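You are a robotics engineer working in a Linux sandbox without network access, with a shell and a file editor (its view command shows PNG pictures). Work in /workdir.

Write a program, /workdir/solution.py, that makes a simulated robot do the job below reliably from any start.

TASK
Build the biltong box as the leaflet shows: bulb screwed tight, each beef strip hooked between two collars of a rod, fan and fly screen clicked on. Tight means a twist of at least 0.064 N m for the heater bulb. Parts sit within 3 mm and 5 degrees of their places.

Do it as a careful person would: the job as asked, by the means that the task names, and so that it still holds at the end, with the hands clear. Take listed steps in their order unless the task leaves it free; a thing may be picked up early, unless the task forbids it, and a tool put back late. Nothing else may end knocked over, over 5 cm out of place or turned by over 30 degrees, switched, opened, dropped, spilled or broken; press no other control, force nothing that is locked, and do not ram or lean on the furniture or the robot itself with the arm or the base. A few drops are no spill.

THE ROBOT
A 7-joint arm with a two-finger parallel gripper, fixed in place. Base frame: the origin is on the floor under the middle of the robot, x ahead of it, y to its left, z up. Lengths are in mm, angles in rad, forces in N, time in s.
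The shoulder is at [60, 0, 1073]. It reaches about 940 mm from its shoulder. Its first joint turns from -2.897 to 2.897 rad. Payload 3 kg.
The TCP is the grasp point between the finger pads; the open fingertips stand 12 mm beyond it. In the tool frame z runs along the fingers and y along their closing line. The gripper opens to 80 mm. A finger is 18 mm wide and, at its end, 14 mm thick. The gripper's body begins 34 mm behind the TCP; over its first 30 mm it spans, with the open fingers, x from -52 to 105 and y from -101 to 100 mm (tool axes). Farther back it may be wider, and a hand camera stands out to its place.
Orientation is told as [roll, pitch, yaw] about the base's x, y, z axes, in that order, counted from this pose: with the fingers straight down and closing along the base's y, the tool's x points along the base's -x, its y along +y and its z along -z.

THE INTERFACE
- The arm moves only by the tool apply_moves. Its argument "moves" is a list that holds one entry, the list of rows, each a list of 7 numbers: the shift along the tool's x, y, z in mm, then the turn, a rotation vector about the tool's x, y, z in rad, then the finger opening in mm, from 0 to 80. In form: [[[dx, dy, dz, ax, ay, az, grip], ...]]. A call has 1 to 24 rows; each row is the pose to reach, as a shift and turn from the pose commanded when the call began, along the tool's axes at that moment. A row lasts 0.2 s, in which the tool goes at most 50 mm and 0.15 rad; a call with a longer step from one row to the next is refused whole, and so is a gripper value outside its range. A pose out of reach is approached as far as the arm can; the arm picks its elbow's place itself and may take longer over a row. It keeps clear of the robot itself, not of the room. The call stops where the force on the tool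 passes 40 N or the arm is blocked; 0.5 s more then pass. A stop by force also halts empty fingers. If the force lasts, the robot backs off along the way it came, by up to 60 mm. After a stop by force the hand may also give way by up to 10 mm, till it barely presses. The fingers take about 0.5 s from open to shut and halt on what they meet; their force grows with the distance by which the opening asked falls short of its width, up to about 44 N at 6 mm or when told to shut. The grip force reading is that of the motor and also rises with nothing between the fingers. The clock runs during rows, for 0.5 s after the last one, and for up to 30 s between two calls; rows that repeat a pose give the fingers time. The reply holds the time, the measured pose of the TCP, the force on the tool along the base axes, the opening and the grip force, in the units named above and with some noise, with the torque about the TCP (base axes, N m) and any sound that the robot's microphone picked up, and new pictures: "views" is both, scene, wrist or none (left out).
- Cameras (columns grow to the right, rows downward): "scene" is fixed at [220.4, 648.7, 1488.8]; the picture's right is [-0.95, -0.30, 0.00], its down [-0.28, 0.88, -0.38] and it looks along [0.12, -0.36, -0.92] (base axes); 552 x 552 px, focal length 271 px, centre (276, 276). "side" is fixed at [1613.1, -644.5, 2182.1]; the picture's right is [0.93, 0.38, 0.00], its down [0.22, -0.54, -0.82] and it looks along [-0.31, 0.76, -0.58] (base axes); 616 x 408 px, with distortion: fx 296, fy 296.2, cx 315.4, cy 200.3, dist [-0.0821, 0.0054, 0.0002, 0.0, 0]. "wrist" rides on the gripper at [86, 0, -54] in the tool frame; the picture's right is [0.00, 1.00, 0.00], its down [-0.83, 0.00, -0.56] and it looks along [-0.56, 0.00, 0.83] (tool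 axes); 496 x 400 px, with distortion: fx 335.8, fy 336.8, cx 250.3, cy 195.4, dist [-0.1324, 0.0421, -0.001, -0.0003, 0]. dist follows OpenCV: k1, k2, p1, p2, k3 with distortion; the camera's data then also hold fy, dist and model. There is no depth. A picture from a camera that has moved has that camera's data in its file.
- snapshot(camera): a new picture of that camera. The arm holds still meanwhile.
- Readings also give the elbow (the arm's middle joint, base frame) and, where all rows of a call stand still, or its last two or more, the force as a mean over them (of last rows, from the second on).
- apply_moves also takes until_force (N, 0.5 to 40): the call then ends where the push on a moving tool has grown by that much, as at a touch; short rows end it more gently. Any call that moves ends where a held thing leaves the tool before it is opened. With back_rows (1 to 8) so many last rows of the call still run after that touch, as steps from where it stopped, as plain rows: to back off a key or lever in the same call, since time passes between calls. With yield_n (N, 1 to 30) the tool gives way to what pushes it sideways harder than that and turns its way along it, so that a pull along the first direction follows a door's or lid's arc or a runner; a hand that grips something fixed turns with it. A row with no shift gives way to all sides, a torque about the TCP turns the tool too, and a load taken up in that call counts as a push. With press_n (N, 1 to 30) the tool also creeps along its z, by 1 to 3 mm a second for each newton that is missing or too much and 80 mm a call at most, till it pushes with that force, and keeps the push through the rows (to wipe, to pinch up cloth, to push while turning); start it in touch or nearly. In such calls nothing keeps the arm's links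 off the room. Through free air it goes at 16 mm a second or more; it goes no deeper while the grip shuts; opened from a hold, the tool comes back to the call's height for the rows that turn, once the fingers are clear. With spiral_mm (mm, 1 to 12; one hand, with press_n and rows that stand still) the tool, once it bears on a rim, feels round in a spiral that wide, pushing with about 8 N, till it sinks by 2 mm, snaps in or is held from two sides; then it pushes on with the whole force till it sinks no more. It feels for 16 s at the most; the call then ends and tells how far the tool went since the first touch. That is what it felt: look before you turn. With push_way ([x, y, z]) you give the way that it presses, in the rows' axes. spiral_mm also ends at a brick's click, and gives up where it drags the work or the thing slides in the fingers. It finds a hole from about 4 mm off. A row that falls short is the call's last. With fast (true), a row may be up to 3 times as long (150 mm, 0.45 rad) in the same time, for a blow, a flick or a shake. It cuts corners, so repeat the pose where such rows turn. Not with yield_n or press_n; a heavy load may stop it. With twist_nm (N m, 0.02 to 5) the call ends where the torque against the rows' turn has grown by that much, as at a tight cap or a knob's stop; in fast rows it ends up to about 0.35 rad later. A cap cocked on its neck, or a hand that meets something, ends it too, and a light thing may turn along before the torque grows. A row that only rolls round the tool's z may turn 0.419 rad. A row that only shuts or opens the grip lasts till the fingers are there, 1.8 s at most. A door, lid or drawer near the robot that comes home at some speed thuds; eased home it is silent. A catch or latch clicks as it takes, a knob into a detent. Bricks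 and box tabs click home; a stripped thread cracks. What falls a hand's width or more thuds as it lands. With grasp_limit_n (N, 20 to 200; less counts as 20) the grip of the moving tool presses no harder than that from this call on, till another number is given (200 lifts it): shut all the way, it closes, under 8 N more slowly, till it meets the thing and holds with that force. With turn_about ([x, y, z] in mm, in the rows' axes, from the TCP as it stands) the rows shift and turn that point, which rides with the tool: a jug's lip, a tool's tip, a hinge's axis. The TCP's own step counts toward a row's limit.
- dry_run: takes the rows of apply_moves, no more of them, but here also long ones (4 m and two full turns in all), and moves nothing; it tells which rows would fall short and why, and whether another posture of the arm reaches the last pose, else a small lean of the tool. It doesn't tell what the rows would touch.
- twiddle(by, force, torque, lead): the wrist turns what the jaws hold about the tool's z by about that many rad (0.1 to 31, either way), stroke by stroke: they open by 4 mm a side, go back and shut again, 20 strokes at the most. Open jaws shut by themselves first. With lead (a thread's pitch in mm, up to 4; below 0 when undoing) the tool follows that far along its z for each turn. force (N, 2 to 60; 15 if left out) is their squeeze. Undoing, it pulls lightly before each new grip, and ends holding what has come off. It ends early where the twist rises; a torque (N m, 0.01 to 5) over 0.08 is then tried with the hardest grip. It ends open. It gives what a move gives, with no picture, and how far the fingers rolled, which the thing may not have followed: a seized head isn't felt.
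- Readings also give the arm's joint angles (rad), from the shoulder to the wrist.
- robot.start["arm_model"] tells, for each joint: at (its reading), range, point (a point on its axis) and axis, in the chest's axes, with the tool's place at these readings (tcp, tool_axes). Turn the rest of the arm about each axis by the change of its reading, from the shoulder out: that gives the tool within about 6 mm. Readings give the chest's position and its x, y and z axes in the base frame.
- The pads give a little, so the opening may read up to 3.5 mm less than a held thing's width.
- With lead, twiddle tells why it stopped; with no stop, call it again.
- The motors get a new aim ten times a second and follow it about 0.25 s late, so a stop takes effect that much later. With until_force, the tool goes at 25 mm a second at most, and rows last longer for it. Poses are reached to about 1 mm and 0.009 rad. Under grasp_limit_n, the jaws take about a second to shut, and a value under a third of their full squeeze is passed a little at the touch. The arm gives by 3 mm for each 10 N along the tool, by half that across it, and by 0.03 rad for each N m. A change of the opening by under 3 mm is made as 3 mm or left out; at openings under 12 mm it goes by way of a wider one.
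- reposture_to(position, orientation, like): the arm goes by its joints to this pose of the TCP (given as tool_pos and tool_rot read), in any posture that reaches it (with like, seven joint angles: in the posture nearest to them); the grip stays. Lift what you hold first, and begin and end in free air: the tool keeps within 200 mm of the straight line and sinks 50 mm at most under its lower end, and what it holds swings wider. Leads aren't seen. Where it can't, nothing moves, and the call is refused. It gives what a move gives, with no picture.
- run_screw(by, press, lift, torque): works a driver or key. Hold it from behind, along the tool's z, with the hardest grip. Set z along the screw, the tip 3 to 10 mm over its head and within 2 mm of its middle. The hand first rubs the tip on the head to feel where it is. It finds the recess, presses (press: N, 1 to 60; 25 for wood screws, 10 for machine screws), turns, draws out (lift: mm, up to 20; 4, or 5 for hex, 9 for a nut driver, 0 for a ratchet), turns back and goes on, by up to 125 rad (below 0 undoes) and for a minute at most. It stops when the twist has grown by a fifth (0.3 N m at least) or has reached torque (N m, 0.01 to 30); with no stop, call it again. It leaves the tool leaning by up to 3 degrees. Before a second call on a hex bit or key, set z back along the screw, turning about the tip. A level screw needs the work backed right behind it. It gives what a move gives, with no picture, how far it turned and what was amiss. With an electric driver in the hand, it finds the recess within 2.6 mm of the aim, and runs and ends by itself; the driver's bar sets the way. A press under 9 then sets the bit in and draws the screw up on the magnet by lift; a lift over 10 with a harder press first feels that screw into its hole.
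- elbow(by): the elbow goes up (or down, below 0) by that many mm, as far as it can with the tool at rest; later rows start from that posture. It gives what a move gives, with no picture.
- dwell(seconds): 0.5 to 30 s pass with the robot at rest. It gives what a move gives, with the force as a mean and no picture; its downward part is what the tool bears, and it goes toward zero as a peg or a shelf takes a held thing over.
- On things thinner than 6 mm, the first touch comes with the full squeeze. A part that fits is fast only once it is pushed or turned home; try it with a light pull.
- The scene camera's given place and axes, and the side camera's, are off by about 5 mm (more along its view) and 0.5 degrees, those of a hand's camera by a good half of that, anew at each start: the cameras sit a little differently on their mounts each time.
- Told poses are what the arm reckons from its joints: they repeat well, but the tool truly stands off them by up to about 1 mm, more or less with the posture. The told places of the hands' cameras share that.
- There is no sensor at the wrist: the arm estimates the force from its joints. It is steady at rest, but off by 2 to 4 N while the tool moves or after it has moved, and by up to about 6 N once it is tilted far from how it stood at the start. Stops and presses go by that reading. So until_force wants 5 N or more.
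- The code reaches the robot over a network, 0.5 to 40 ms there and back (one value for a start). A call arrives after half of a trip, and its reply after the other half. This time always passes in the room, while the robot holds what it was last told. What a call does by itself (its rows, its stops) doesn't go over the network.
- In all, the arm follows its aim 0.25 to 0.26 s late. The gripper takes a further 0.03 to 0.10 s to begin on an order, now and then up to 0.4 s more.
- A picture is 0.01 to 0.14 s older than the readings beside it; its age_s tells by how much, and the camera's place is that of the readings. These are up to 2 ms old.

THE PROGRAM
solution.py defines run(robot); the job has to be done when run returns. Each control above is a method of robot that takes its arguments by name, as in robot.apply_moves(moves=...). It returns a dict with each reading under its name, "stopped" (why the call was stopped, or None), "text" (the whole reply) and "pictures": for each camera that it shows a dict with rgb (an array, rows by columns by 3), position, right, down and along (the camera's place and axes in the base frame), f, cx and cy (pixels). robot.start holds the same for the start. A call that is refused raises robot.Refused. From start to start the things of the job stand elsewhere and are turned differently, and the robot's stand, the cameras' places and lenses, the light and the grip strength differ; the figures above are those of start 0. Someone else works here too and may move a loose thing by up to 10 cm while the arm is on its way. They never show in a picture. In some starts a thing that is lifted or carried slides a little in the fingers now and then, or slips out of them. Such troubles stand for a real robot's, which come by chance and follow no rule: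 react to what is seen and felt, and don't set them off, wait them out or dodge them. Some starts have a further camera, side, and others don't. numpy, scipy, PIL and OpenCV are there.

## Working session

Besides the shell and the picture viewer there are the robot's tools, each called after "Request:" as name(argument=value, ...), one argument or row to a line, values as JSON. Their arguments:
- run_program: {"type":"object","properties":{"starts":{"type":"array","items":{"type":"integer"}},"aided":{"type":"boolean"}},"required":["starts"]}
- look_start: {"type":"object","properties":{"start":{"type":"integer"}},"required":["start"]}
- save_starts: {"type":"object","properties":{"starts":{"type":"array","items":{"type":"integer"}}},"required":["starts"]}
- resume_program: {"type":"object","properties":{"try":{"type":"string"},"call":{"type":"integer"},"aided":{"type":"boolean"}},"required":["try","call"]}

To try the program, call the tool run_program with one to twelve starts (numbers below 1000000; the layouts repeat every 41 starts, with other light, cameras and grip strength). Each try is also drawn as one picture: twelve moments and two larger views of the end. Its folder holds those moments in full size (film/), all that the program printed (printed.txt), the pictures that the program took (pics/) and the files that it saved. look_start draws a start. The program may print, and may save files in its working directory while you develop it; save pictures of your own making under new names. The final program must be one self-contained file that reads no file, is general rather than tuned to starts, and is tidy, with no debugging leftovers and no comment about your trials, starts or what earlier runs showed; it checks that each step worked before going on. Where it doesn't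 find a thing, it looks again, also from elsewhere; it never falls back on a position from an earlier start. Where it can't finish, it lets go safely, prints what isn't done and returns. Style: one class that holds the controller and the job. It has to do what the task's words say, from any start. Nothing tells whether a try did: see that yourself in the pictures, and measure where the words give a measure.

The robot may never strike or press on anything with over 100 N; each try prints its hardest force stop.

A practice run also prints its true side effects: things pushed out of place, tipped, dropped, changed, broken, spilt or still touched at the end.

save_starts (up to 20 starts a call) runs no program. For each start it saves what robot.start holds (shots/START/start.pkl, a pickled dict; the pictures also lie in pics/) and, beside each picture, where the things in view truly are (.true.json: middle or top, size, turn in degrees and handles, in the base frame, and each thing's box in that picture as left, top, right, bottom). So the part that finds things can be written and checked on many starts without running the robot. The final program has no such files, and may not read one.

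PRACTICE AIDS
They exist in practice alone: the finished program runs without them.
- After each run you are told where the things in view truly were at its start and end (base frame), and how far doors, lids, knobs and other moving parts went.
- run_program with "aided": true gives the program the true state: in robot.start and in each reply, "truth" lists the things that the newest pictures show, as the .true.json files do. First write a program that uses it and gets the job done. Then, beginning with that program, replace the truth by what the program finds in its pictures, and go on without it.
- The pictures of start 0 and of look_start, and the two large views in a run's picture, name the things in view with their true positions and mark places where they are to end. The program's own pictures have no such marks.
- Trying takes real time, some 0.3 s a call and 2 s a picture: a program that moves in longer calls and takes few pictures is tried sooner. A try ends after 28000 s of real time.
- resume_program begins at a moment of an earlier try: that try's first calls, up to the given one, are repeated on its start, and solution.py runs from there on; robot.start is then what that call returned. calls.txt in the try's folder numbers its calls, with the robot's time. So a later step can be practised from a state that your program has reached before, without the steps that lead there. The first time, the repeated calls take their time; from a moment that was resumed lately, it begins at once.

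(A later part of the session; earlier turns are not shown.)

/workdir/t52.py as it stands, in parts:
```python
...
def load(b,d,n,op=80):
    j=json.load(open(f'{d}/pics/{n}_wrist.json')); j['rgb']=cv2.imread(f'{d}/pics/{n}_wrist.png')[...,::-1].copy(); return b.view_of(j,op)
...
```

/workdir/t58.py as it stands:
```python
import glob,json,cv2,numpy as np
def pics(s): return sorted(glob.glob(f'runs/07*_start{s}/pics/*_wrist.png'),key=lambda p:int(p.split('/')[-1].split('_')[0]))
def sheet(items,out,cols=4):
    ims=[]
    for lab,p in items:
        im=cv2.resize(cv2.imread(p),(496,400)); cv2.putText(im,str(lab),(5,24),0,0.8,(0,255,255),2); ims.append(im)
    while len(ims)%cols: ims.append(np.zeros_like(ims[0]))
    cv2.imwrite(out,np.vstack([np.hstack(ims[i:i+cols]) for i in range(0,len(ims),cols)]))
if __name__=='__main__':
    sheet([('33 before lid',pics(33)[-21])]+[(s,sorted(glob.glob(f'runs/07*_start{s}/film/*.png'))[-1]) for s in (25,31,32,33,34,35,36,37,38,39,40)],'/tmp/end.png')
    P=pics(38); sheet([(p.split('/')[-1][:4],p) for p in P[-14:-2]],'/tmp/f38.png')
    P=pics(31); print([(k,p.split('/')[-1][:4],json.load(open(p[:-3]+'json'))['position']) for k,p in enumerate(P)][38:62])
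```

```bash
cd /workdir && cat src/50_find.py && cat src/30_arm.py
```

```text
    # ------------------------------------------------------------------ finding things

    def polar(self, azimuth, radius, height=0.0):
        return np.r_[self.shoulder[:2] + radius * np.array([np.cos(azimuth), np.sin(azimuth)]), TABLE + height]

    def on_table(self, where):
        """The pose, set level on the table."""
        return pose([*where[:2, 3], TABLE], Z * yaw_of(where))

    def distance(self, where):
        return np.linalg.norm(where[:2, 3] - self.shoulder[:2])

    def refit(self, name, where, views, free=None, reach=8.0):
        """A thing's pose near where it was thought to be, and the share of its edges that were seen."""
        shape = self.shapes[name]
        free = free or (30, 30, 0, 0, 0, 0.5 * (shape["period"] > 0))
        guesses = [where] + [where @ pose(side * PITCHES[name]) for side in (1, -1) if name in PITCHES]
        if reach > 4:
            guesses.append(self.fit(shape, self.fit(shape, where, views, free, 24)[0], views, free, 14)[0])
        found, share = best_of(self.fit(shape, guess, views, free, reach) for guess in guesses)
        if reach > 4 and name != "stand":
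            self.trace(name, share, found)
        return found, share

    def spot(self, name, views, centre, radius, heights=(0,), free=None, leeway=0.0):
        """All poses round a point at which the pictures show a thing of this kind, the best first."""
        fits = [self.refit(name, guess, views, free, 8 if free else 4) for height in heights
                for guess in self.candidates(self.shapes[name], views, np.r_[centre[:2], TABLE + height], radius,
                                             5 if name == "frame" and radius > 200 else 2.5)]
        found = []
        for where, share in sorted(fits, key=lambda pair: -pair[1]):
            socket = name == "bulb" and apart(where, self.place["frame"]) < 10 and where[2, 3] < TABLE + 10
            sunken = where[2, 3] < TABLE - (25 if name == "frame" else 14)
            known = any(apart(where, other) <= 20 for other in found)
            if share >= ENOUGH[name] - leeway and not (socket or sunken or known):
                found.append(where)
        return found

    def find_frame(self):
        """Sweeps the table for the frame and calibrates the camera on it. Gives the far and the close pictures."""
        first, views = self.azimuth(self.tool[:3, 3]), []
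        for turn, radius in ((0, 600), (30, 600), (-30, 600), (60, 600), (-60, 600), (0, 760), (0, 430), (-95, 600)):
            azimuth = np.clip(first + turn * DEG, -85 * DEG, 85 * DEG)
            views += self.look(self.polar(azimuth, radius), 660, azimuth, 68 * DEG)
            found = self.spot("frame", views[-2:], self.polar(azimuth, radius), 480, free=(30, 30, 10, 0.02, 0.02, 0.5))
            if found:
                break
        else:
            raise RuntimeError("the frame was not found")
        where, close = self.on_table(found[0]), []
        middle = carry(where, 112 * Z)
        for heading, distance, slope in ((0, 400, 50), (0, 360, 80), (85, 360, 72), (170, 380, 75), (-80, 360, 72),
                                         (-40, 380, 55)):
            close += self.look(middle, distance, self.azimuth(middle) + heading * DEG, slope * DEG)
        for reach in (24, 12, 5):
            where, share = self.fit(self.shapes["frame"], where, close, (30, 30, 0.3, 0, 0, 0.5), reach, calibrate=True)
        self.trace("calibrated", share, self.camera_fix, where)
        if share < 0.75:
            self.camera_fix = np.zeros(6)
            raise RuntimeError("the camera could not be calibrated on the frame")
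        self.place["frame"] = where
        return views, close

    def redness(self, where, views):
        """How clearly the pictures show the red switch where a frame with this pose would have it."""
        patch = carry(where, [(x, -83, z) for x in (64, 67, 70, 73, 76) for z in (9, 12, 15)])
        best = 0.0
        for view in views:
            if carry(inverse(where), view["told"][:3, 3])[1] < -100:
                red, green, _ = np.median(self.sample(view["rgb"], self.project(view, patch)), axis=0)
                best = max(best, (red - green) / (red + green + 30))
        return best

    def face_front(self, views):
        """Turns the frame's pose so that its -y side is the one with the switch."""
        both = either_way(self.place["frame"])
        for side in sorted(both, key=lambda p: self.redness(p, views)):
            reds = [self.redness(p, views) for p in both]
            if max(reds) > 0.55 and 0.1 < min(reds) < max(reds) - 0.2:
                break
            views = views + self.look(carry(side, (70, -83, 10)), 330, yaw_of(side) + 90 * DEG, 60 * DEG)
        reds = [self.redness(p, views) for p in both]
        self.trace("red", np.array(reds))
        if max(reds) < max(0.4, min(reds) + 0.1):
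            raise RuntimeError("the front of the frame was not found")
        self.place["frame"] = both[int(np.argmax(reds))]

    def overview(self, shift_by=0.0):
        """Pictures of the table round the frame."""
        frame, views = self.place["frame"], []
        for turn, farther in ((-32, -20), (-18, -110), (0, -130), (30, -40), (20, 120)):
            azimuth = min(self.azimuth(frame[:3, 3]) + (turn + shift_by) * DEG, 88 * DEG)
            views += self.look(self.polar(azimuth, self.distance(frame) + farther, 40), 470, azimuth, 66 * DEG)
        return views

    def note(self, name, found):
        """Keeps the place of a thing, and that of its holder."""
        where = found[0]
        if name in self.place and self.shapes[name]["period"] == np.pi:
            where = max(either_way(where), key=lambda p: p[:3, 0] @ self.place[name][:3, 0])
        elif name == "stand":
            where = max(either_way(where), key=lambda p: self.distance(p @ shift(x=1)))
        if name == "bulb":
            self.place.setdefault("holder", where)
        if name == "rod" and (len(found) > len(self.spare_rods) or "cradle" not in self.place):
            cradle = self.place["cradle"] = pose(np.mean(found, axis=0)[:3, 3], where[:3, :3])
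            where, *others = sorted(found, key=lambda rod: -apart(rod, self.place["frame"]))
            self.spare_rods = [inverse(cradle) @ rod for rod in others]
        self.place[name] = where

    def survey(self):
        """Finds the frame and all the parts."""
        far, close = self.find_frame()
        self.face_front(far + close)
        self.left["frame"], self.homes["frame"] = self.place["frame"], [self.place["frame"]]
        views = far + self.overview()
        names = ("bulb", "plate", "rack", "rod", "stand", "lid", "fan", "screen")
        for name in names:
            found = self.spot(name, views, self.place["frame"][:3, 3], 480)
            if found:
                self.note(name, found)
        for name in names:
            if name not in self.place:
                self.search(name)

    def search(self, name):
        """Looks for a thing round its last place, where it may also lie on something, then all over the table."""
        last, views = self.place.get(name), []
        flat = [0.0] + [6.7 - ROD_HEIGHT] * (name == "rod")
        for turns in [(-25, 30), (80, -75)] * (last is not None):
            middle, raised = carry(last, np.mean(self.bulk[name], axis=(0, 1))), last[2, 3] - TABLE
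            for turn in turns:
                views += self.look(middle, 400, self.azimuth(middle) + turn * DEG, 70 * DEG)
            found = self.spot(name, views, middle, 170, flat + [raised] * bool(raised > 5))
            if not found and name in WATCHED:
                found = self.spot(name, views, middle, 170, (0, 12, 26, 50, 78), (30, 30, 12, 0.15, 0.15, 0.3))
            if found:
                return self.note(name, found)
        for turn, leeway in ((0, 0.04), (14, 0.09), (-14, 0.14)):
            found = self.spot(name, self.overview(turn), self.place["frame"][:3, 3], 520, flat, leeway=leeway)
            if found:
                return self.note(name, found)
        raise RuntimeError(f"the {name} was not found")

    def meat_in(self, view, hanging):
        """Where a picture is as red as beef, apart from the frame's switch and the strips that hang at these poses."""
        view = dict(view, free=view["free"].copy())
        self.blind(view, carry(self.place["frame"], skin((56, -86, 0), (84, -78, 22), 500)))
        for where in hanging:
            self.blind(view, carry(where, skin((-17, -12, 24), (17, 12, 108), 500)))
        return is_beef(view["rgb"]) * view["free"]

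    def red_lumps(self, views, middle, hanging):
        """The middle and the axis of each red lump round a point, and the views that show it; the best seen first."""
        grid = np.stack(np.meshgrid(*(np.arange(-240, 241, 4) + at for at in middle[:2]),
                                    np.arange(4, 260, 4) + TABLE), axis=-1)
        votes = [self.sample(self.meat_in(view, hanging), self.project(view, grid.reshape(len(grid), -1, 3)),
                             cv2.INTER_NEAREST).reshape(grid.shape[:3]) for view in views]
        lumps = []
        for least in range(len(views), 1, -1):
            labels = ndimage.label(sum(votes) >= least)[0]
            sizes = np.bincount(labels[labels > 0], minlength=1)
            for label in np.argsort(-sizes)[:min(6, np.sum(sizes > 70))]:
                cloud = grid[labels == label]
                centre = cloud.mean(axis=0)
                clear = [view for view, vote in zip(views, votes) if vote[labels == label].mean() > 0.7]
                if len(clear) > 1 and self.beyond_things(centre) < 120:
                    lumps.append((centre, np.linalg.svd(cloud - centre, full_matrices=False)[2][0], clear))
        return lumps

    def colours_along(self, poses, heights, views):
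        """The colours that the views show at these heights of strips at these poses."""
        points = np.array([carry(where, np.outer(heights, Z)) for where in poses])
        return np.array([self.sample(view["rgb"], self.project(view, points)) for view in views])

    def whiteness(self, poses, views):
        """For each pose of a strip, how much of its tab is seen white."""
        tab = self.colours_along(poses, (130, 136, 141, 146), views)
        return np.mean(tab.min(axis=3) > 0.52 * tab.max(axis=3) + 5, axis=(0, 2))

    def colour_match(self, poses, views):
        """For each pose of a strip, how well the colours of its meat and its tab are seen there."""
        redness = is_beef(self.colours_along(poses, (34, 45, 58, 72, 86), views)).mean(axis=(0, 2))
        sunken = [carry(where, (34 * Z, 146 * Z))[:, 2].min() < TABLE - 2 for where in poses]
        return np.where(sunken, 0.0, redness * self.whiteness(poses, views))

    def fit_strip(self, centre, up, views):
        """The pose of a strip whose meat is this lump, and the share of its edges seen; 0 if the colours are wrong."""
        def best(guesses):
            fits = [self.fit(self.shapes["strip"], guess, views, (5, 5, 6, 0.1, 0.1, 0.3), 8, pivot=shift(z=80))
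                    for guess in guesses]
            right = self.colour_match([where for where, _ in fits], views) > 0.3
            return best_of((where, share * ok) for (where, share), ok in zip(fits, right))

        side, tilts = unit(np.cross(up, (0.01, 0.02, 1))), np.linspace(-0.24, 0.24, 9)
        lines = np.array([pose(centre, np.c_[side, np.cross(up, side), up]) @ pose(turn=(a, b, 0)) @ shift(z=-middle)
                          for a in tilts for b in tilts for middle in range(50, 83, 4)])
        matches = self.colour_match(lines, views)
        good = lines[matches >= 0.9 * matches.max()]
        tabs = good[:, :3, 3] + 141 * good[:, :3, 2]
        where = good[np.linalg.norm(tabs - tabs.mean(axis=0), axis=1).argmin()]
        if matches.max() < 0.25:
            return where, 0.0
        where, share = best([where @ spin(Z, roll * DEG) for roll in range(0, 360, 30)])
        for _ in range(2):
            where, share = best([where @ pose(along * Z, Z * roll * DEG)
                                 for along in (0, 6, -6) for roll in (0, 25, -25, 180)])
        return where, share

    def look_round(self, point, distance, turns):
        """Pictures of a point from these turns, in degrees, off the arm's plane."""
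        return [view for turn in turns
                for view in self.look(point, distance, self.azimuth(point) + turn * DEG, 63 * DEG)]

    def open_sides(self, point):
        """Up to five turns from the arm's plane at which nothing stands between the camera and a point."""
        def sight(turn):
            ray = np.outer(range(30, 300, 6), (-0.45, 0, 0.89))
            return carry(pose(point, Z * (self.azimuth(point) + turn * DEG)), ray)

        turns = sorted(range(-100, 201, 20), key=lambda turn: -min(5.0, self.gap(sight(turn))))
        clear = sorted(turn for k, turn in enumerate(turns) if k < 5 or self.gap(sight(turn)) >= 5)
        return [clear[k] for k in np.linspace(0, len(clear) - 1, 5).round().astype(int)]

    def caught_hook(self, views, hanging):
        """The pose of a hook that has caught on a rod, apart from those that hang at these poses; or None."""
        spots = [self.place["frame"] @ shift(x, *seat[1:3, 3]) for seat in STRIP_SEATS[::2] for x in range(-84, 85, 3)]
        spots = [spot for spot in spots if all(apart(spot, other) > 9 for other in hanging)]
        fits = [self.fit(self.shapes["hook"], way, views, (3, 2, 3, 0.04, 0.02, 0.05), 5)
                for k in np.argsort(-self.whiteness(spots, views))[:8] for way in either_way(spots[k])]
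        where, share = best_of(fit for fit in fits if all(apart(fit[0], other) > 5 for other in hanging))
        self.trace("caught", share, where)
        return where if share > 0.45 else None

    def find_strip(self, index):
        """The pose of a strip that has fallen, in whatever way it lies."""
        frame, stand = self.place["frame"], self.place["stand"]
        hanging = [frame @ seat for seat in STRIP_SEATS[:index]] + [stand @ peg for peg in self.pegs[index + 1:]]
        middles = [self.fallen, carry(stand, 40 * Z), carry(frame, 100 * Z), carry(self.place["lid"], 40 * Z)]
        best, found, tried = ENOUGH["strip"], None, []
        for middle in middles[self.fallen is None:]:
            far = self.look_round(middle, 450, (-80, -25, 30, 100, 170))
            for rough, *_ in self.red_lumps(far, middle, hanging)[:5]:
                if any(np.linalg.norm(rough - other) < 70 for other in tried):
                    continue
                tried.append(rough)
                close = self.look_round(rough, 300, self.open_sides(rough))
                for centre, axis, views in self.red_lumps(close, rough, hanging)[:3]:
                    where, share = best_of(self.fit_strip(centre, up, views) for up in (axis, -axis))
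                    self.trace("strip", len(views), np.array([share]), carry(where, 88 * Z), where[:3, :3].T.ravel())
                    if share > best and all(apart(where, other) > 12 or where[2, 2] < 0.99 for other in hanging):
                        best, found = share, where
                    if best > 0.55:
                        return found
        if found is None:
            found = self.caught_hook(self.look_round(carry(frame, 200 * Z), 220, (-60, 0, 60, 150)), hanging)
        if found is None:
            raise RuntimeError("the strip was not found")
        return found

    def confirm(self, name):
        """Takes a picture to check a thing's place. False if it had to be corrected by much."""
        where = self.place[name]
        seen, share = self.refit(name, where, [self.picture()])
        if share < ENOUGH[name]:
            self.search(name)
            return False
        self.place[name] = seen
        return apart(seen, where) < 6

    def locate(self, name, heading, back=60.0, height=330.0):
        """Looks down on a thing with the hand upright, and gives its pose."""
        for attempt in range(4):
            above = carry(self.place[name], (height + 25 * attempt) * Z)
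            self.travel(self.raised(hand(above, heading) @ shift(x=back)))
            if self.confirm(name):
                return self.place[name]
        raise RuntimeError(f"the {name} could not be located")

    def locate_frame(self):
        self.grip = 80.0
        return self.locate("frame", self.azimuth(self.place["frame"][:3, 3]))

    def locate_lid(self):
        return self.locate("lid", self.azimuth(self.place["lid"][:3, 3]), 0.0, 260.0)

class BiltongBox:
    """The controller and the job."""

    def __init__(self, robot):
        self.robot = robot
        self.mishaps = (RuntimeError, ValueError, robot.Refused)
        self.reply = robot.start
        self.grip = 80.0
        self.resync()
        arm, chest = robot.start["arm_model"], np.array(robot.start["chest position"])
        self.joint_zero, self.joint_range = np.array(arm["at"]), np.array(arm["range"])
        self.joint_points, self.joint_axes = arm["point"] + chest, unit(np.array(arm["axis"]))
        self.tool_zero = pose(arm["tcp"] + chest, np.transpose(arm["tool_axes"]))
        self.shoulder = self.joint_points[1]
        self.camera_fix = np.zeros(6)
        self.ceiling = 250.0
        self.place, self.shapes, self.bulk = {}, dict(SHAPES), dict(BULK)
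        self.panels = list(PANELS)
        self.stock_rack(self.panels)
        self.load, self.held = None, np.eye(4)
        self.origin = self.goal = self.fallen = None
        self.barred = []
        self.spare_rods, self.homes, self.left = [], {}, {}
        self.handles = [("post", np.eye(4))]
        self.pegs = [shift(x=37 * k - 92.5) for k in range(len(STRIP_SEATS))]
        self.snaps = 0

    # ------------------------------------------------------------------ the arm

    @property
    def tool(self):
        turn = Rotation.from_euler("xyz", self.reply["tool_rot"]).as_matrix()
        return pose(self.reply["tool_pos"], turn @ FINGERS_DOWN)

    @property
    def force(self):
        return np.array(self.reply["contact_force"])

    def azimuth(self, point):
        return np.arctan2(*(point[:3] - self.shoulder)[1::-1])

    def stretch(self, tools):
        """How far the wrist is from the shoulder at these tool poses."""
        tools = np.asarray(tools)
        along = tools[..., :3, 2]
        wrist = tools[..., :3, 3] - WRIST_BACK * along - self.shoulder
        height = np.sum(wrist * along, axis=-1)
        return np.hypot(height, np.sqrt(np.sum(wrist ** 2, axis=-1) - height ** 2) - WRIST_ASIDE)

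    def twist(self, tool):
        """The hand's turn from the arm's plane, and its lean as a rotation vector."""
        axis = np.cross(-Z, tool[:3, 2])
        lean = unit(axis) * np.arctan2(np.linalg.norm(axis), -tool[2, 2])
        upright = pose(turn=-lean) @ tool @ pose(turn=FINGERS_DOWN)
        return wrap(yaw_of(upright) - self.azimuth(tool[:3, 3]) - 45 * DEG) + 45 * DEG, lean

    def links(self, joints):
        """A point on each joint's axis, the axes and the tool's pose at these joint angles."""
        chain, points, axes = np.eye(4), [], []
        for point, axis, angle in zip(self.joint_points, self.joint_axes, joints - self.joint_zero):
            points.append(carry(chain, point))
            axes.append(chain[:3, :3] @ axis)
            chain = chain @ spin(axis, angle, point)
        return np.array(points), np.array(axes), chain @ self.tool_zero

    def joints_for(self, tool, joints=None):
        """Joint angles that reach a pose, near the given ones or else with the elbow up; or None."""
        if joints is None:
            joints = [self.azimuth(tool[:3, 3]), 0.3, 0.0, 1.6, 0.0, 1.2, -self.twist(tool)[0]]
        low, high = self.joint_range[:, 0] + 0.12, self.joint_range[:, 1] - 0.12
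        low[3] = 0.55
        for _ in range(60):
            points, axes, now = self.links(np.array(joints))
            miss = np.r_[tool[:3, 3] - now[:3, 3], 200 * rotvec(tool @ inverse(now))]
            if np.linalg.norm(miss) < 0.5:
                return np.array(joints)
            slope = np.c_[np.cross(axes, now[:3, 3] - points), 200 * axes].T
            change = slope.T @ np.linalg.solve(slope @ slope.T + 50 * np.eye(6), miss)
            joints = np.clip(joints + change * min(1.0, 0.3 / np.abs(change).max()), low, high)
        return None

    def reaches(self, *tools):
        return all(FOLDED <= self.stretch(t) <= STRETCH and abs(self.azimuth(t[:3, 3])) < 100 * DEG
                   and self.joints_for(t) is not None for t in tools)

    def line(self, start, end, step=45.0, turn=0.13):
        way = inverse(start) @ end
        count = int(max(np.linalg.norm(way[:3, 3]) / step, np.linalg.norm(rotvec(way)) / turn)) + 1
        return [between(start, end, (i + 1) / count) for i in range(count)]

    def resync(self):
        """Takes the measured pose for the commanded one."""
        self.aim, self.doubt = self.tool, 4 * SCATTER

    def track(self, aim):
        """Follows the commanded pose, which the arm does not tell, with a Kalman filter on the measured one."""
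        lever = np.eye(6)
        lever[:3, 3:] = np.cross(np.eye(3), (aim - self.aim)[:3, 3]).T
        self.aim, self.doubt = aim, lever @ self.doubt @ lever.T + SCATTER * np.repeat([0.1, 0.005], 3)
        if np.linalg.norm(self.force) < 5 and not self.reply["stopped"]:
            gain = self.doubt @ np.linalg.inv(self.doubt + SCATTER)
            change = gain @ np.r_[(self.tool - aim)[:3, 3], rotvec(self.tool @ inverse(aim))]
            self.aim = pose(change[:3]) @ spin(change[3:], 1.0, aim[:3, 3]) @ aim
            self.doubt = self.doubt - gain @ self.doubt

    def move(self, *tools, step=45.0, **options):
        """Goes in straight lines through these poses. False if the arm stopped before the last."""
        path = [self.aim]
        for tool in tools:
            path += self.line(path[-1], tool, step)
        for first in range(1, len(path), 21):
            batch = [self.aim] + self.line(self.aim, path[first], 49.0, 0.145) + path[first + 1:first + 21]
            steps = [inverse(self.aim) @ tool for tool in batch[1:]]
            rows = [[*map(float, np.r_[s[:3, 3], rotvec(s)]), float(self.grip)] for s in steps]
            self.reply = self.robot.apply_moves(moves=[rows], **options)
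            self.note_reply()
            self.snaps += bool(re.search(r"heard:.*(snap|click)", self.reply["text"]))
            if self.load and ("left the tool" in (self.reply["stopped"] or "")
                              or self.reply["opening"] < JAWS[self.load][1] - 4):
                self.resync()
                raise RuntimeError(f"the {self.unload()} slipped out of the fingers")
            touch = re.search(r"row (\d+): the force on the tool changed", self.reply["stopped"] or "")
            if touch:
                start, end = batch[int(touch[1]) - 1:int(touch[1]) + 1]
                way = (end - start)[:3, 3]
                self.track(between(start, end, np.clip((self.tool - start)[:3, 3] @ way / (way @ way + 1e-6), -1, 2)))
                return False
            miss = inverse(self.tool) @ batch[-1]
            give = 6 + 0.6 * np.linalg.norm(self.force)
            if self.reply["stopped"] or np.linalg.norm(miss[:3, 3]) > give or np.linalg.norm(rotvec(miss)) > 0.1:
                self.resync()
                self.barred.append(carry(self.tool, -WRIST_BACK * Z))
                return False
            self.track(batch[-1])
        return True

    def go(self, *tools, **options):
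        """Like move, where nothing may be in the way."""
        if not self.move(*tools, **options):
            raise RuntimeError(f"the arm was held up: {self.reply['stopped'] or 'it fell short'}")

    def feel(self, tool, force=10.0, step=10.0):
        """Goes slowly to a pose. False if it touched something on the way."""
        return self.move(tool, step=step, until_force=force)

    def jaws(self, opening, **options):
        """Opens or shuts the fingers and tells the opening reached."""
        self.grip = opening
        self.move(self.aim, self.aim, **options)
        return self.reply["opening"]

    def arc(self, start, end):
        """Poses from one to the other round the robot's stand, the hand turning as its joint allows."""
        ends = []
        for tool in (start, end):
            twist, lean = self.twist(tool)
            ends.append(np.r_[np.linalg.norm(tool[:2, 3] - self.shoulder[:2]), self.azimuth(tool[:3, 3]),
                              tool[2, 3], twist, lean])
        way = ends[1] - ends[0]
        length = np.linalg.norm([way[0], way[1] * max(ends[0][0], ends[1][0]), way[2]])
        count = int(max(length / 45, (abs(way[1] + way[3]) + np.linalg.norm(way[4:])) / 0.13)) + 1
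        path = []
        for share in (np.arange(count) + 1) / count:
            radius, azimuth, height, twist, *lean = ends[0] + way * share
            at = [*(self.shoulder[:2] + radius * np.array([np.cos(azimuth), np.sin(azimuth)])), height]
            path.append(pose(at, lean) @ hand(0 * Z, azimuth + twist))
        return path

    def within_reach(self, tool):
        """The pose, moved toward the robot or away from it as far as the arm needs."""
        inward = unit((self.shoulder - tool[:3, 3]) * [1, 1, 0])
        for _ in range(200):
            stretch = self.stretch(tool)
            if FOLDED <= stretch <= STRETCH:
                break
            tool = pose(2 * inward * np.sign(stretch - FOLDED)) @ tool
        return tool

    def raised(self, tool):
        """The pose, lifted till the hand and its load are above everything on the table."""
        points = [HAND[::5], [(0, -54, 12), (0, 54, 12)]]
        points += [carry(self.held, skin(*box, 500)) for box in self.bulk.get(self.load, [])]
        lowest = carry(tool, np.vstack(points))[:, 2].min()
        return self.within_reach(shift(z=max(0.0, TABLE + self.ceiling - lowest)) @ tool)

    def reposture(self, tool, joints):
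        """Goes by the joints to a pose, in the posture nearest to these angles."""
        turn = Rotation.from_matrix(tool[:3, :3] @ FINGERS_DOWN).as_euler("xyz")
        with contextlib.suppress(self.robot.Refused):
            self.reply = self.robot.reposture_to(position=tool[:3, 3].tolist(), orientation=turn.tolist(),
                                                 like=joints.tolist())
            self.resync()

    def right_elbow(self, slack):
        """Brings the elbow to where clearance() expects it, with the tool at rest. False if it is there already."""
        joints = self.joints_for(self.aim)
        if joints is None:
            return False
        now, wanted = (self.links(np.array(angles))[0][3] for angles in (self.reply["joint angles"], joints))
        if np.linalg.norm(now - wanted) < slack:
            return False
        self.trace("ELBOW", np.linalg.norm(now - wanted))
        self.reposture(self.aim, joints)
        return True

    def travel(self, tool):
        """Rises till it is clear of everything, crosses over and comes down."""
        up, over = self.raised(self.aim), self.raised(tool)
        way = self.line(self.aim, up) + [self.raised(p) for p in self.arc(up, over)]
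        if not self.move(*map(self.within_reach, way)):
            high = self.hover(over, 60)
            joints = self.joints_for(high)
            if self.reply["stopped"] or joints is None or self.raised(self.aim)[2, 3] > self.aim[2, 3] + 15:
                raise RuntimeError(f"the arm was held up: {self.reply['stopped'] or 'it fell short'}")
            self.trace("SWING", over)
            self.move(self.hover(self.aim, 60))
            self.reposture(high, joints)
            self.go(over)
        low = tool[2, 3] < over[2, 3] - 60
        if self.right_elbow(10 if low else 30) or not np.allclose(over, tool):
            self.go(*map(self.within_reach, self.line(over, tool)[:-1]), tool, step=15)
```

```bash
cd /workdir && cat src/20_models.py && cat off.py t52.py t55.py
```

```text
def only(samples, test):
    """The samples whose x, y and z pass a test."""
    return samples[test(*samples[:, :3].T)]


def top_face(low, high, sign=1, step=5.0):
    edges = block(low, high, sign, step)
    edges[:, 11] = 0
    return edges[edges[:, 8] == 1]


def frame_model():
    post = [only(block((88, 58, 24), (110, 80, 224), 1, 8),
                 lambda x, y, z: (z > 25) & ((z < 223) | (x > 109) | (y > 79)))]
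    for s in (1, -1):
        x, y = 99 + 2.4 * s, 69 + 2.4 * s
        post += [edge((x, 58, 34), (x, 58, 224), -s * X, -Y, 1, step=12),
                 edge((88, y, 34), (88, y, 224), -s * Y, -X, 1, step=12),
                 edge((x, 59, 224), (x, 64, 224), -s * X, Z, 1, step=2),
                 edge((89, y, 224), (94, y, 224), -s * Y, Z, 1, step=2)]
    base = only(block((-110, -80, 4), (110, 80, 24), 1), lambda x, y, z: (z < 24) | (abs(x) < 87) | (abs(y) < 57))
    posts = [np.sort([(88 * s, 58 * t, 0), (110 * s, 80 * t, 224)], axis=0) for s in (1, -1) for t in (1, -1)]
    frame = model(mirrored(*post), base, ring((0, 0, 40), 13.2, 1, rim=True), ring((0, 0, 40), 7, 1, hole=True),
                  solids=posts)
    return dict(frame, key=np.vstack([frame["key"], *(top_face(*box, step=2.5) for box in posts)]))


def bulb_model():
    lower = ring((0, 0, 27.2), 12.5, 1, rim=True, face=-Z)
    return model(barrel((0, 0, 30), (0, 0, 44), 13.1, 1), ring((0, 0, 46.9), 12.4, 1, rim=True), lower,
                 lower[:, [0, 1, 2, 6, 7, 8, 3, 4, 5, 9, 10, 11]], colour=WHITE, period=0)


def plate_model():
    holes = mirrored(ring((68, 40, 3), 3.7, 1, hole=True))
    return model(block((-83, -53, 0), (83, 53, 3), 1), holes, colour=WHITE,
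                 solids=[(-3.3, -21, 3), (3.3, 21, 19)])


def rod_model():
    def part(start, end, radius, sign):
        return (barrel if sign > 0 else cylinder)((start, 0, ROD_HEIGHT), (end, 0, ROD_HEIGHT), radius, sign)

    return model(mirrored(part(0, 15, 5.85, 1), part(17, 31, 3.9, 1), part(38, 47, 3.9, 1), part(54, 101, 3.9, 1),
                          part(33, 35.7, 6.7, -1), part(49, 51.7, 6.7, -1), part(103.5, 111, 6.7, -1), axes=(0,)))


def lid_model():
    return model(block((-110, -80, 8), (110, 80, 18), 1), ring((0, 0, 28), 28.3, -1, rim=True),
                 ring((0, 0, 18), 28.3, -1), solids=[(-18, -18, 18), (18, 18, 28)])


def hook_model():
    profile = np.array([(0, y, z) for y, z in ((-8.6, 127), (-8.6, 121.3), (-5.6, 121.3), (-5.6, 125.7), (0, 129.7),
                                               (5.6, 125.7), (5.6, 110), (-1.5, 102), (-1.5, 97), (1.5, 97),
                                               (1.5, 99.5), (8.8, 108.5), (8.8, 127))])
    sides = []
    for (a, b), face in itertools.product(zip(profile, profile[1:]), (X, -X)):
        out = unit(np.cross(b - a, X))
        sides += [edge(a + 3 * face, b + 3 * face, out, face, 1, True, 1.5),
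                  edge(a + 3 * face, b + 3 * face, face, out, 1, True, 1.5)]
    return model(block((-3, -7, 132.7), (3, 7, 148), 1, 2), *sides, colour=WHITE, period=2 * np.pi,
                 solids=[(-3, -7, 130), (3, 7, 148), (-3, 5.6, 108), (3, 8.8, 130)])


def is_beef(rgb):
    return rgb[..., 0] - rgb[..., 1] > 0.42 * (rgb[..., 0] + rgb[..., 1] + 10)


def strip_model():
    """A hook with its beef strip."""
    hook = hook_model()
    meat = only(block((-11, -3.5, 29), (11, 3.5, 104), -1, 2),
                lambda x, y, z: (abs(z - 66) < 30) | (z < 30) & (abs(x) < 7))
    return dict(hook, edges=np.vstack([hook["edges"], meat]))


def stand_model():
    upright, base = ((113, -11.7, 11), (122, 11.7, 132.7)), ((-122, -39.7, 0), (122, 39.7, 11))
    end = [only(block(*upright, 0, 4), lambda x, y, z: (z > 40) & (z < 132)), top_face(*upright, step=2),
           only(top_face(*base, step=2), lambda x, y, z: (x == 122) & (abs(y) > 12))]
    return model(only(top_face(*base, step=9), lambda x, y, z: abs(x) < 122), mirrored(*end, axes=(0,)),
                 barrel((-110, 0, 125), (110, 0, 125), 4, 0, 16), colour=WOOD,
                 solids=[upright, ((-122, -11.7, 11), (-113, 11.7, 132.7))])


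def panel_model(kind):
    if kind == "end":
        teeth = [block((start, -2, 211), (end, 2, 212), 1, 3) for start, end in ((7, 29), (43, 64.5))]
        sides = [edge((x, y, 176), (x, y, 207), way * X, y / 2 * Y, 0, True, 4)
                 for x, way in ((4.5, -1), (31.5, 1), (40.5, -1)) for y in (2, -2)]
        outline = only(block((-64.5, -2, 12), (64.5, 2, 212)), lambda x, y, z: (z > 50) & (z < 211))
        return model(mirrored(only(np.vstack(teeth), lambda x, y, z: z == 212), *sides, axes=(0,)), outline)
    outline = only(block((-94.5, -2, 12), (94.5, 2, 212), 1), lambda x, y, z: (z > 20) & ((z < 205) | (abs(x) < 89)))
    return model(outline, colour=WHITE)


def rack_model(panels):
    """The rack with these panels in it."""
    bars = [((-50, y + start, 10), (50, y + end, 41))
            for y in (-60, -20, 20, 60) for start, end in ((-12, -2.6), (2.6, 12))]
    key = np.vstack([top_face((-75, -85, 0), (75, 85, 10.4)), *(top_face(*bar) for bar in bars)])
    edges, solids = [key], bars
    for kind, slot, _ in panels:
        edges.append(moved(shift(y=slot) @ spin(X, 0.014), panel_model(kind)["edges"]))
        if kind != "clear":
            solids.append(carry(shift(y=slot), BULK[kind][0]) - [0 * Z, 36 * Z * (kind == "end")])
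            key = only(key, lambda x, y, z: (y < slot + 50 * (z < 12)) | (z > 50))
        if kind == "white":
            sides = [edge((94.5, slot - 2, z), (94.5, slot - 1, z), X, Z, 1, step=0.2) for z in (110, 145, 180, 205)]
            key = np.vstack([key, mirrored(*sides, edge((0, slot, 212), (90, slot, 212), Y, Z, 1), axes=(0,))])
    return dict(model(*edges, period=2 * np.pi, solids=solids), key=key)


def rack_bulk(panels):
    boxes = [((-75, -85, 0), (75, 85, 12)), ((-50, -72, 0), (50, 72, 41))]
    return boxes + [carry(shift(y=slot), BULK[kind][0]) + [-6 * Y, 6 * Y] for kind, slot, _ in panels]


SHAPES = dict(
    frame=frame_model(), bulb=bulb_model(), plate=plate_model(), rod=rod_model(), lid=lid_model(),
    hook=hook_model(), strip=strip_model(), stand=stand_model(), end=panel_model("end"), white=panel_model("white"),
    clear=panel_model("clear"),
    fan=model(cylinder(0 * Z, 29.5 * Z, 24.1, 1), ring(29.5 * Z, 20.9, 1, hole=True), colour=SLATE, period=0),
    screen=model(cylinder(0 * Z, 13 * Z, 27.2, 1), colour=TEAL, period=0))

# The share of a thing's edges that must be seen for it to count as found.
ENOUGH = dict(frame=0.48, bulb=0.75, plate=0.65, rod=0.65, lid=0.6, hook=0.6, stand=0.45, end=0.55, white=0.55,
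              clear=0.4, fan=0.6, screen=0.68, rack=0.35, strip=0.47)

# The steps by which the edges of a thing nearly repeat.
PITCHES = dict(rod=16 * X, rack=40 * Y)

# The share that must be seen once it is built in.
SEATED = dict(bulb=0.6, plate=0.55, end=0.4, white=0.45, clear=0.4, rod=0.5, hook=0.35, lid=0.45, fan=0.5, screen=0.5)

# The room that things take up, as boxes (low corner, high corner) in their own frames.
BULK = dict(
    frame=[((-110, -83, 0), (110, 80, 24)), *SHAPES["frame"]["solids"]],
    stand=[((-122, -40, 0), (122, 40, 12)), ((-122, -7, 118), (122, 7, 132)), *SHAPES["stand"]["solids"],
           ((-106, -10, 28), (106, 10, 148))],
    cradle=[((-111, -50, 0), (111, 50, 25))], holder=[((-22, -22, 0), (22, 22, 17))],
    bulb=[((-13, -13, 0), (13, 13, 48))], plate=[((-83, -53, 0), (83, 53, 3)), ((-4, -21, 0), (4, 21, 19))],
    lid=[((-110, -80, 0), (110, 80, 18)), ((-28, -28, 0), (28, 28, 28))],
    fan=[((-24, -24, 0), (24, 24, 30))], screen=[((-27, -27, 0), (27, 27, 13))],
    end=[((-64.5, -2, 12), (64.5, 2, 212))], white=[((-94.5, -2, 12), (94.5, 2, 212))],
    clear=[((-94.5, -2, 12), (94.5, 2, 212))], rod=[((-111, -7, 11), (111, 7, 24))],
    **dict.fromkeys(("hook", "strip"), [((-3, -10, 100), (3, 10, 148)), ((-13, -6, 28), (13, 6, 105))]))

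# The things that the camera sees well enough in the fingers to tell whether they have slid.
WATCHED = ("bulb", "plate", "rod", "hook", "lid", "fan", "screen")


def skin(low, high, step=14.0):
    """Points all over the surface of a box."""
    axes = [np.linspace(a, b, int((b - a) / step) + 2) for a, b in zip(low, high)]
    grid = np.stack(np.meshgrid(*axes), axis=-1).reshape(-1, 3)
    return grid[np.any((grid == low) | (grid == high), axis=1)]


# The hand and its neck, without the fingers, in the tool frame, and the wrist's housing with its axis along z.
HAND = np.vstack([skin((-20, -102, -64), (20, 102, -34)), skin((-32, -102, -126), (32, 102, -64)),
                  skin((-53, -35, -160), (-32, 35, -58)), skin((32, -46, -160), (46, 46, -90)),
                  skin((46, -46, -100), (108, 46, -44)), skin((46, -30, -160), (90, 30, -100)),
                  *(ring(-back * Z, 46, step=14)[:, :3] for back in range(175, 266, 15))])
HOUSING = np.vstack([ring(along * Z, 50 if along < 120 else 38, step=14)[:, :3] for along in range(-56, 131, 15)])

# The height from which a thing is let down to its seat, where that is far.
ENTRIES = dict(end=205, white=205, clear=205, hook=130)
HOLDERS = dict(bulb="holder", rod="cradle", hook="stand", end="rack", white="rack", clear="rack")

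# Each panel's kind, its slot in the rack and its side of the frame; where the rods and the strips go.
PANELS = [("end", -60, pose((99, 0, 12), Z * np.pi / 2)), ("end", -20, pose((-99, 0, 12), Z * np.pi / 2)),
          ("white", 60, shift(0, 69, 12)), ("clear", 20, shift(0, -69, 12))]
NEAR_SLOT = -60
SAG = spin(X, -0.02, 12 * Z)
ROD_SEATS = [shift(0, y, 191.7 - ROD_HEIGHT) for y in (36, 0, -36)]
STRIP_SEATS = [pose((x, y, 66.6), Z * np.pi) for y in (36, 0, -36) for x in (42.3, -42.3)]
PLATE_SEAT, LID_SEAT = shift(z=74.5), shift(z=216)
VENT_HEIGHTS = dict(fan=18.0, screen=38.0)
BULB_SEATS = [pose(27.7 * Z, Z * side * np.pi / 2) for side in (1, -1)]


def steps_round(*rings):
    """No step, and level steps in all directions for each (length, count)."""
    return [0 * Z] + [carry(pose(turn=Z * 2 * np.pi * k / count), length * X)
                      for length, count in rings for k in range(count)]


# The steps from its first place by which a thing may be slid over the table to make room.
SHOVES = dict(frame=steps_round((11, 4), (21, 8), (32, 12), (42, 24)), rack=steps_round((15, 6), (30, 12), (44, 24)),
              lid=steps_round((21, 4), (42, 12)), cradle=[Y * step for step in range(-42, 43, 21)])

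# The way by which a hook comes off its bar, in its own frame.
UNHOOK = [shift(z=11.5), shift(y=15, z=11.5), shift(y=15, z=30)]


def either_way(seat):
    """A pose and the same pose turned end for end."""
    return [seat, seat @ spin(Z, np.pi)]


def round_grasps(height, most_lean=24):
    """Grasps from all sides on a round thing, with their costs."""
    return [(0.6 * abs(lean), hand((height + 0.08 * abs(lean)) * Z, yaw * DEG) @ spin(Y, lean * DEG))
            for yaw in range(0, 360, 20) for lean in range(-most_lean, most_lean + 1, 8)]


def panel_grasps(kind):
    """Grasps along a panel's top edge, upright or leaning, with their costs; the best is deep and in the middle."""
    offsets = (0, 18, 52) if kind == "end" else (0, 35, 66, 82)
    spots = [(0, 194), *((offset, 203) for offset in offsets)]
    return [(0.25 * offset + 0.5 * lean + 0.4 * (height - 194),
             pose((side * offset, 0, height), Y * side * lean * DEG) @ hand(0 * Z, yaw))
            for (offset, height), lean, side, yaw in itertools.product(spots, range(0, 49, 8), (1, -1), (0, np.pi))
            if (side > 0 or offset or lean) and (lean <= 32 or offset == offsets[-1])]


def strip_grasps(height, leans, sides, offsets):
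    """Grasps across a fallen strip at this height, the hand leaning from its top by these angles to these sides."""
    return [(0.2 * lean + 10 * (side % 180 != 90) + 2 * (back - 4),
             pose(height * Z, Z * side * DEG) @ spin(Y, lean * DEG) @ hand((aside, 0, back), yaw))
            for lean, side, yaw, (aside, back) in itertools.product(leans, sides, (0, np.pi), offsets)]


TAB_GRASPS = strip_grasps(141, range(0, 65, 8), range(0, 360, 90), [(0, 4), (4, 4), (0, 8)])
MEAT_GRASPS = {height: strip_grasps(height, (30, 38, 46, 60, 75, 90, 105, 120), range(0, 360, 30), [(0, 4), (0, 8)])
               for height in (66, 88, 42)}
STRIP_POINTS = skin((-8, -4, 28), (8, 4, 148))

GRASPS = dict(
    post=[(0.0, hand((x, y, 213), yaw)) for x in (99, -99) for y in (69, -69) for yaw in (np.pi / 2, -np.pi / 2)],
    bulb=round_grasps(47), fan=round_grasps(25), screen=round_grasps(14),
    lid=[(0.0, hand(31.5 * Z, flat * DEG)) for flat in range(15, 360, 30)],
    end=panel_grasps("end"), white=panel_grasps("white"), clear=panel_grasps("clear"),
    plate=[(0.4 * abs(lean) + 0.3 * abs(offset), hand((0, offset, 17.5 + 0.08 * abs(lean)), yaw) @ spin(Y, lean * DEG))
           for offset in (0, 10, -10) for lean in range(-32, 33, 8) for yaw in (np.pi / 2, -np.pi / 2)],
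    rod=[(0.3 * abs(roll) + 0.2 * abs(offset) + 0.6 * abs(lean),
          pose((offset, 0, ROD_HEIGHT), X * roll * DEG) @ hand(5 * Z, yaw) @ spin(Y, lean * DEG))
         for offset in (0, 42, -42) for lean in range(-24, 25, 12) for roll in range(-24, 25, 6) for yaw in (0, np.pi)
         if roll ** 2 + lean ** 2 < 750],
    hook=[(0.6 * abs(lean), hand((147 + 0.06 * abs(lean)) * Z, yaw) @ spin(Y, lean * DEG))
          for yaw in (0, np.pi) for lean in range(-24, 25, 8)])

# The opening with which the fingers come to a thing, and the thing's least and greatest width.
JAWS = dict(post=(40, 22, 22), bulb=(44, 26, 26), plate=(22, 8, 8), end=(18, 6, 4), white=(18, 6, 4), clear=(18, 6, 4),
            rod=(20, 7.8, 13.4), hook=(24, 6, 14), strip=(36, 6, 28), lid=(72, 55.7, 56.6), fan=(66, 48.2, 48.2),
            screen=(72, 53.6, 53.6))

# The squeeze for things that the hardest grip would spoil.
SQUEEZES = dict(bulb=20, hook=25, strip=20)

# The opening that holds a hook's tab by its faces, where it is too thin for the squeeze to be limited.
THIN_TAB = 1.4

# The strain at a thing's seat beyond which it is rather put down and taken anew.
REGRASP = 22.0
from lib import *
import pickle,glob
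from mont import mont
from truth import truth
from scipy.optimize import minimize
np.set_printoptions(precision=2,suppress=True,linewidth=170)
def fmt(p): return f"{p[:3,3].round(2)} yaw {np.degrees(yaw_of(p)):.2f} z {p[:3,2].round(4).tolist()}"
class R: Refused=KeyboardInterrupt
def ctl(start):
    r=R(); r.start=pickle.load(open(f'/workdir/shots/{start%41 if start%41<20 else 0}/start.pkl','rb')); return BiltongBox(r)
def openrun(pat):
    d=sorted(glob.glob(f'/workdir/runs/{pat}*'))[0]; st=int(d.split('start')[-1]); b=ctl(st)
    S=pickle.load(open(d+'/shots.pkl','rb')); V=[b.view_of(s['pic'],s.get('opening',80)) for s in S]
    for v,s in zip(V,S): v['tag']=s['tag']; v['shot']=s
    if 'fix' in S[-1]: b.camera_fix=S[-1]['fix']
    return b,V,st
def tp(t): return pose([*t['centre'][:2],740],Z*t['yaw']*DEG)
def draw(b,v,items,scale=2,crop=False):
    im=cv2.resize(v['rgb'].astype(np.uint8),None,fx=scale,fy=scale,interpolation=cv2.INTER_CUBIC); al=[]
    for shape,where in items:
        pts=b.visible_edges(shape,where,v)[0]
        if not len(pts): continue
        m=b.match_edges(shape,where,v,1.5); px=b.project(v,carry(where,pts)); ok=(m['weight']>0)&(np.abs(np.sum(px*m['normal'],1)-m['goal'])<0.9); al.append(px)
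        for p,o in zip(px,ok): cv2.circle(im,tuple(np.round(((p+.5)*scale-.5)*16).astype(int)),14,(0,255,0) if o else (255,0,255),-1,cv2.LINE_AA,4)
    if crop and al:
        c=(np.vstack(al).max(0)+np.vstack(al).min(0))/2*scale; x=int(np.clip(c[0]-crop/2,0,im.shape[1]-crop)); y=int(np.clip(c[1]-crop/2,0,im.shape[0]-crop)); im=im[y:y+crop,x:x+crop]
    return im[::-1,::-1].copy()
def dims(b,build,x0,where,views,free=(30,30,0,0,0,.5),span=3.0,rounds=3):
    x=np.array(x0,float)
    def score(x,w,sig):
        sh=build(*x); t=n=0
        for v in views:
            m=b.match_edges(sh,w,v,2.5)
            if m:
                r=np.sum(b.project(v,carry(w,m['points']))*m['normal'],1)-m['goal']; t+=np.sum(m['weight']*np.exp(-.5*(r/sig)**2)); n+=len(r)
        return t/max(n,1)
    for k in range(rounds):
        where,q=b.fit(build(*x),where,views,free,4)
        for i in range(len(x)):
            g=np.linspace(-1,1,13)*span/2.5**k; sc=[score(x+d*np.eye(len(x))[i],where,1.0) for d in g]; x[i]+=g[np.argmax(sc)]
    where,q=b.fit(build(*x),where,views,free,3)
    return x,where,q
def state(pat):
    p=sorted(glob.glob('/workdir/runs/'+pat))[-1]; st=int(p.split('start')[-1].split('/')[0]); b=ctl(st); b.__dict__.update(pickle.load(open(p,'rb'))); return b
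from off import *
import json
def load(b,d,n,op=80):
    j=json.load(open(f'{d}/pics/{n}_wrist.json')); j['rgb']=cv2.imread(f'{d}/pics/{n}_wrist.png')[...,::-1].copy(); return b.view_of(j,op)
if __name__=='__main__':
    for n in '353 357 365 369 379 383 391 394 404 409 426 430'.split():
        j=json.load(open(f'runs/068_start25/pics/{n}_wrist.json')); print(n,j['position'],j['along'])
from off import *
import sys,copy
from multiprocessing import Pool
def sim(b):
    res=[]
    for seat in ROD_SEATS:
        seats=either_way(seat)
        if 'rod' not in b.place: b.place['rod']=b.place['cradle']@b.spare_rods.pop(0)
        c,g=b.best_grasp('rod',b.place['rod'],GRASPS['rod'],20)
        if g is None: res.append('NONE'); b.place.pop('rod'); continue
        aim=b.place.pop('rod')@g; room=b.clearance(aim,20,('cradle',)); handle=inverse(b.place['cradle'])@aim
        least,goal=b.plan_shove("cradle", lambda cradle: b.strain(cradle @ handle, 12, ("cradle",)) + sum(b.best_grasp("rod", cradle @ rod, GRASPS["rod"], 20)[0] for rod in b.spare_rods))
        if goal is not None: b.place['cradle']=b.left['cradle']=goal
        H=inverse(g); rolled=[H@spin(X,r*DEG,ROD_HEIGHT*Z) for r in range(-36,37,3)]
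        sc=b.cheapest([(abs(h[1,2])/DEG*.5,h) for h in rolled],lambda h:b.best_seat('rod',seats,inverse(h),16)[0])[0]
        res.append(f"{c:.0f}/r{room:.0f}/{'S' if goal is not None else '-'}/{sc:.0f}")
    return ' '.join(res)
def one(d):
    out=[d]
    try:
        for new in(0,1):
            b=state(d+'/state_panel2_*'); b.__dict__.setdefault('barred',[]); b.__dict__.setdefault('homes',{}); b.__dict__.setdefault('left',{})
            if new:
                for whole,c in b.steps()[7][3][1:]: b.built_in(whole,*np.sort(c,axis=0))
            out.append(sim(b)+'  |')
    except Exception as e: out.append(repr(e))
    return out
if __name__=='__main__':
    D=sorted({p.split('/')[1] for p in glob.glob('runs/0[456]*/state_panel2_*')})
    for o in Pool(4).imap(one,D): print(*o)
```

```bash
cd /workdir && cat > t60.py <<'E'
import glob,json,cv2,numpy as np,sys
from t58 import sheet
run=sys.argv[1]; S=[int(s) for s in sys.argv[2:]]
top=[];end=[]
for s in S:
    P=sorted(glob.glob(f'runs/{run}_start{s}/pics/*_wrist.png'),key=lambda p:int(p.split('/')[-1].split('_')[0]))
    c=[k for k in range(-34,-12) if abs(json.load(open(P[k][:-3]+'json'))['position'][2]-1124)<6]
    k=c[-1] if c else -14
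    print(s,c,P[k]); top.append((s,P[k])); end.append((s,sorted(glob.glob(f'runs/{run}_start{s}/film/*.png'))[-1]))
sheet(top,'/tmp/top.png'); sheet(end,'/tmp/end.png')
E
python3 t60.py 070 72 96 100 102 103 104 105 108 109 110 111; for s in 72 96 100 102 103 104 105 106 108 109 110 111; do echo "== $s"; cat runs/070_start$s/printed.txt | tail -12; done
```

```text
72 [-23, -20, -18] runs/070_start72/pics/654_wrist.png
96 [-29, -17, -14] runs/070_start96/pics/743_wrist.png
100 [-21, -18, -14] runs/070_start100/pics/775_wrist.png
102 [-19, -16, -14] runs/070_start102/pics/674_wrist.png
103 [-17, -14] runs/070_start103/pics/642_wrist.png
104 [-21, -18] runs/070_start104/pics/647_wrist.png
105 [-21, -18] runs/070_start105/pics/617_wrist.png
108 [-17, -14] runs/070_start108/pics/628_wrist.png
109 [-18, -14] runs/070_start109/pics/674_wrist.png
110 [-17, -14] runs/070_start110/pics/639_wrist.png
111 [-17, -14] runs/070_start111/pics/653_wrist.png
== 72
the lid: the lid slipped out of the fingers
The biltong box is built.
== 96
strip 5: the hook slipped out of the fingers
The biltong box is built.
== 100
the back panel: there is no room to take hold of the white
the back panel: there is no room to take hold of the white
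the back panel: there is no room to take hold of the white
the back panel: there is no room to take hold of the white
The biltong box is built.
== 102
rod 3: the rod slipped out of the fingers
the lid: the lid slipped out of the fingers
The biltong box is built.
== 103
The biltong box is built.
== 104
The biltong box is built.
== 105
The biltong box is built.
== 106
rod 3: the arm was held up: stopped in row 9: the force on the tool passed its limit at 46 N (the readings are from after the stop); the commanded pose is now the measured one
rod 3: the arm was held up: stopped in row 9: the force on the tool passed its limit at 58 N (the readings are from after the stop); the commanded pose is now the measured one
rod 3: the arm was held up: stopped in row 8: the force on the tool passed its limit at 40 N (the readings are from after the stop); the commanded pose is now the measured one
rod 3: the arm was held up: stopped in row 9: the force on the tool passed its limit at 47 N (the readings are from after the stop); the commanded pose is now the measured one
rod 3: the arm was held up: stopped in row 9: the force on the tool passed its limit at 48 N (the readings are from after the stop); the commanded pose is now the measured one
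Not done: rod 3, strip 1, strip 2, strip 3, strip 4, strip 5, strip 6, the front panel, the lid, the fan, clicking the fan home, the fly screen, clicking the fly screen home
== 108
The biltong box is built.
== 109
The biltong box is built.
== 110
The biltong box is built.
== 111
The biltong box is built.
```

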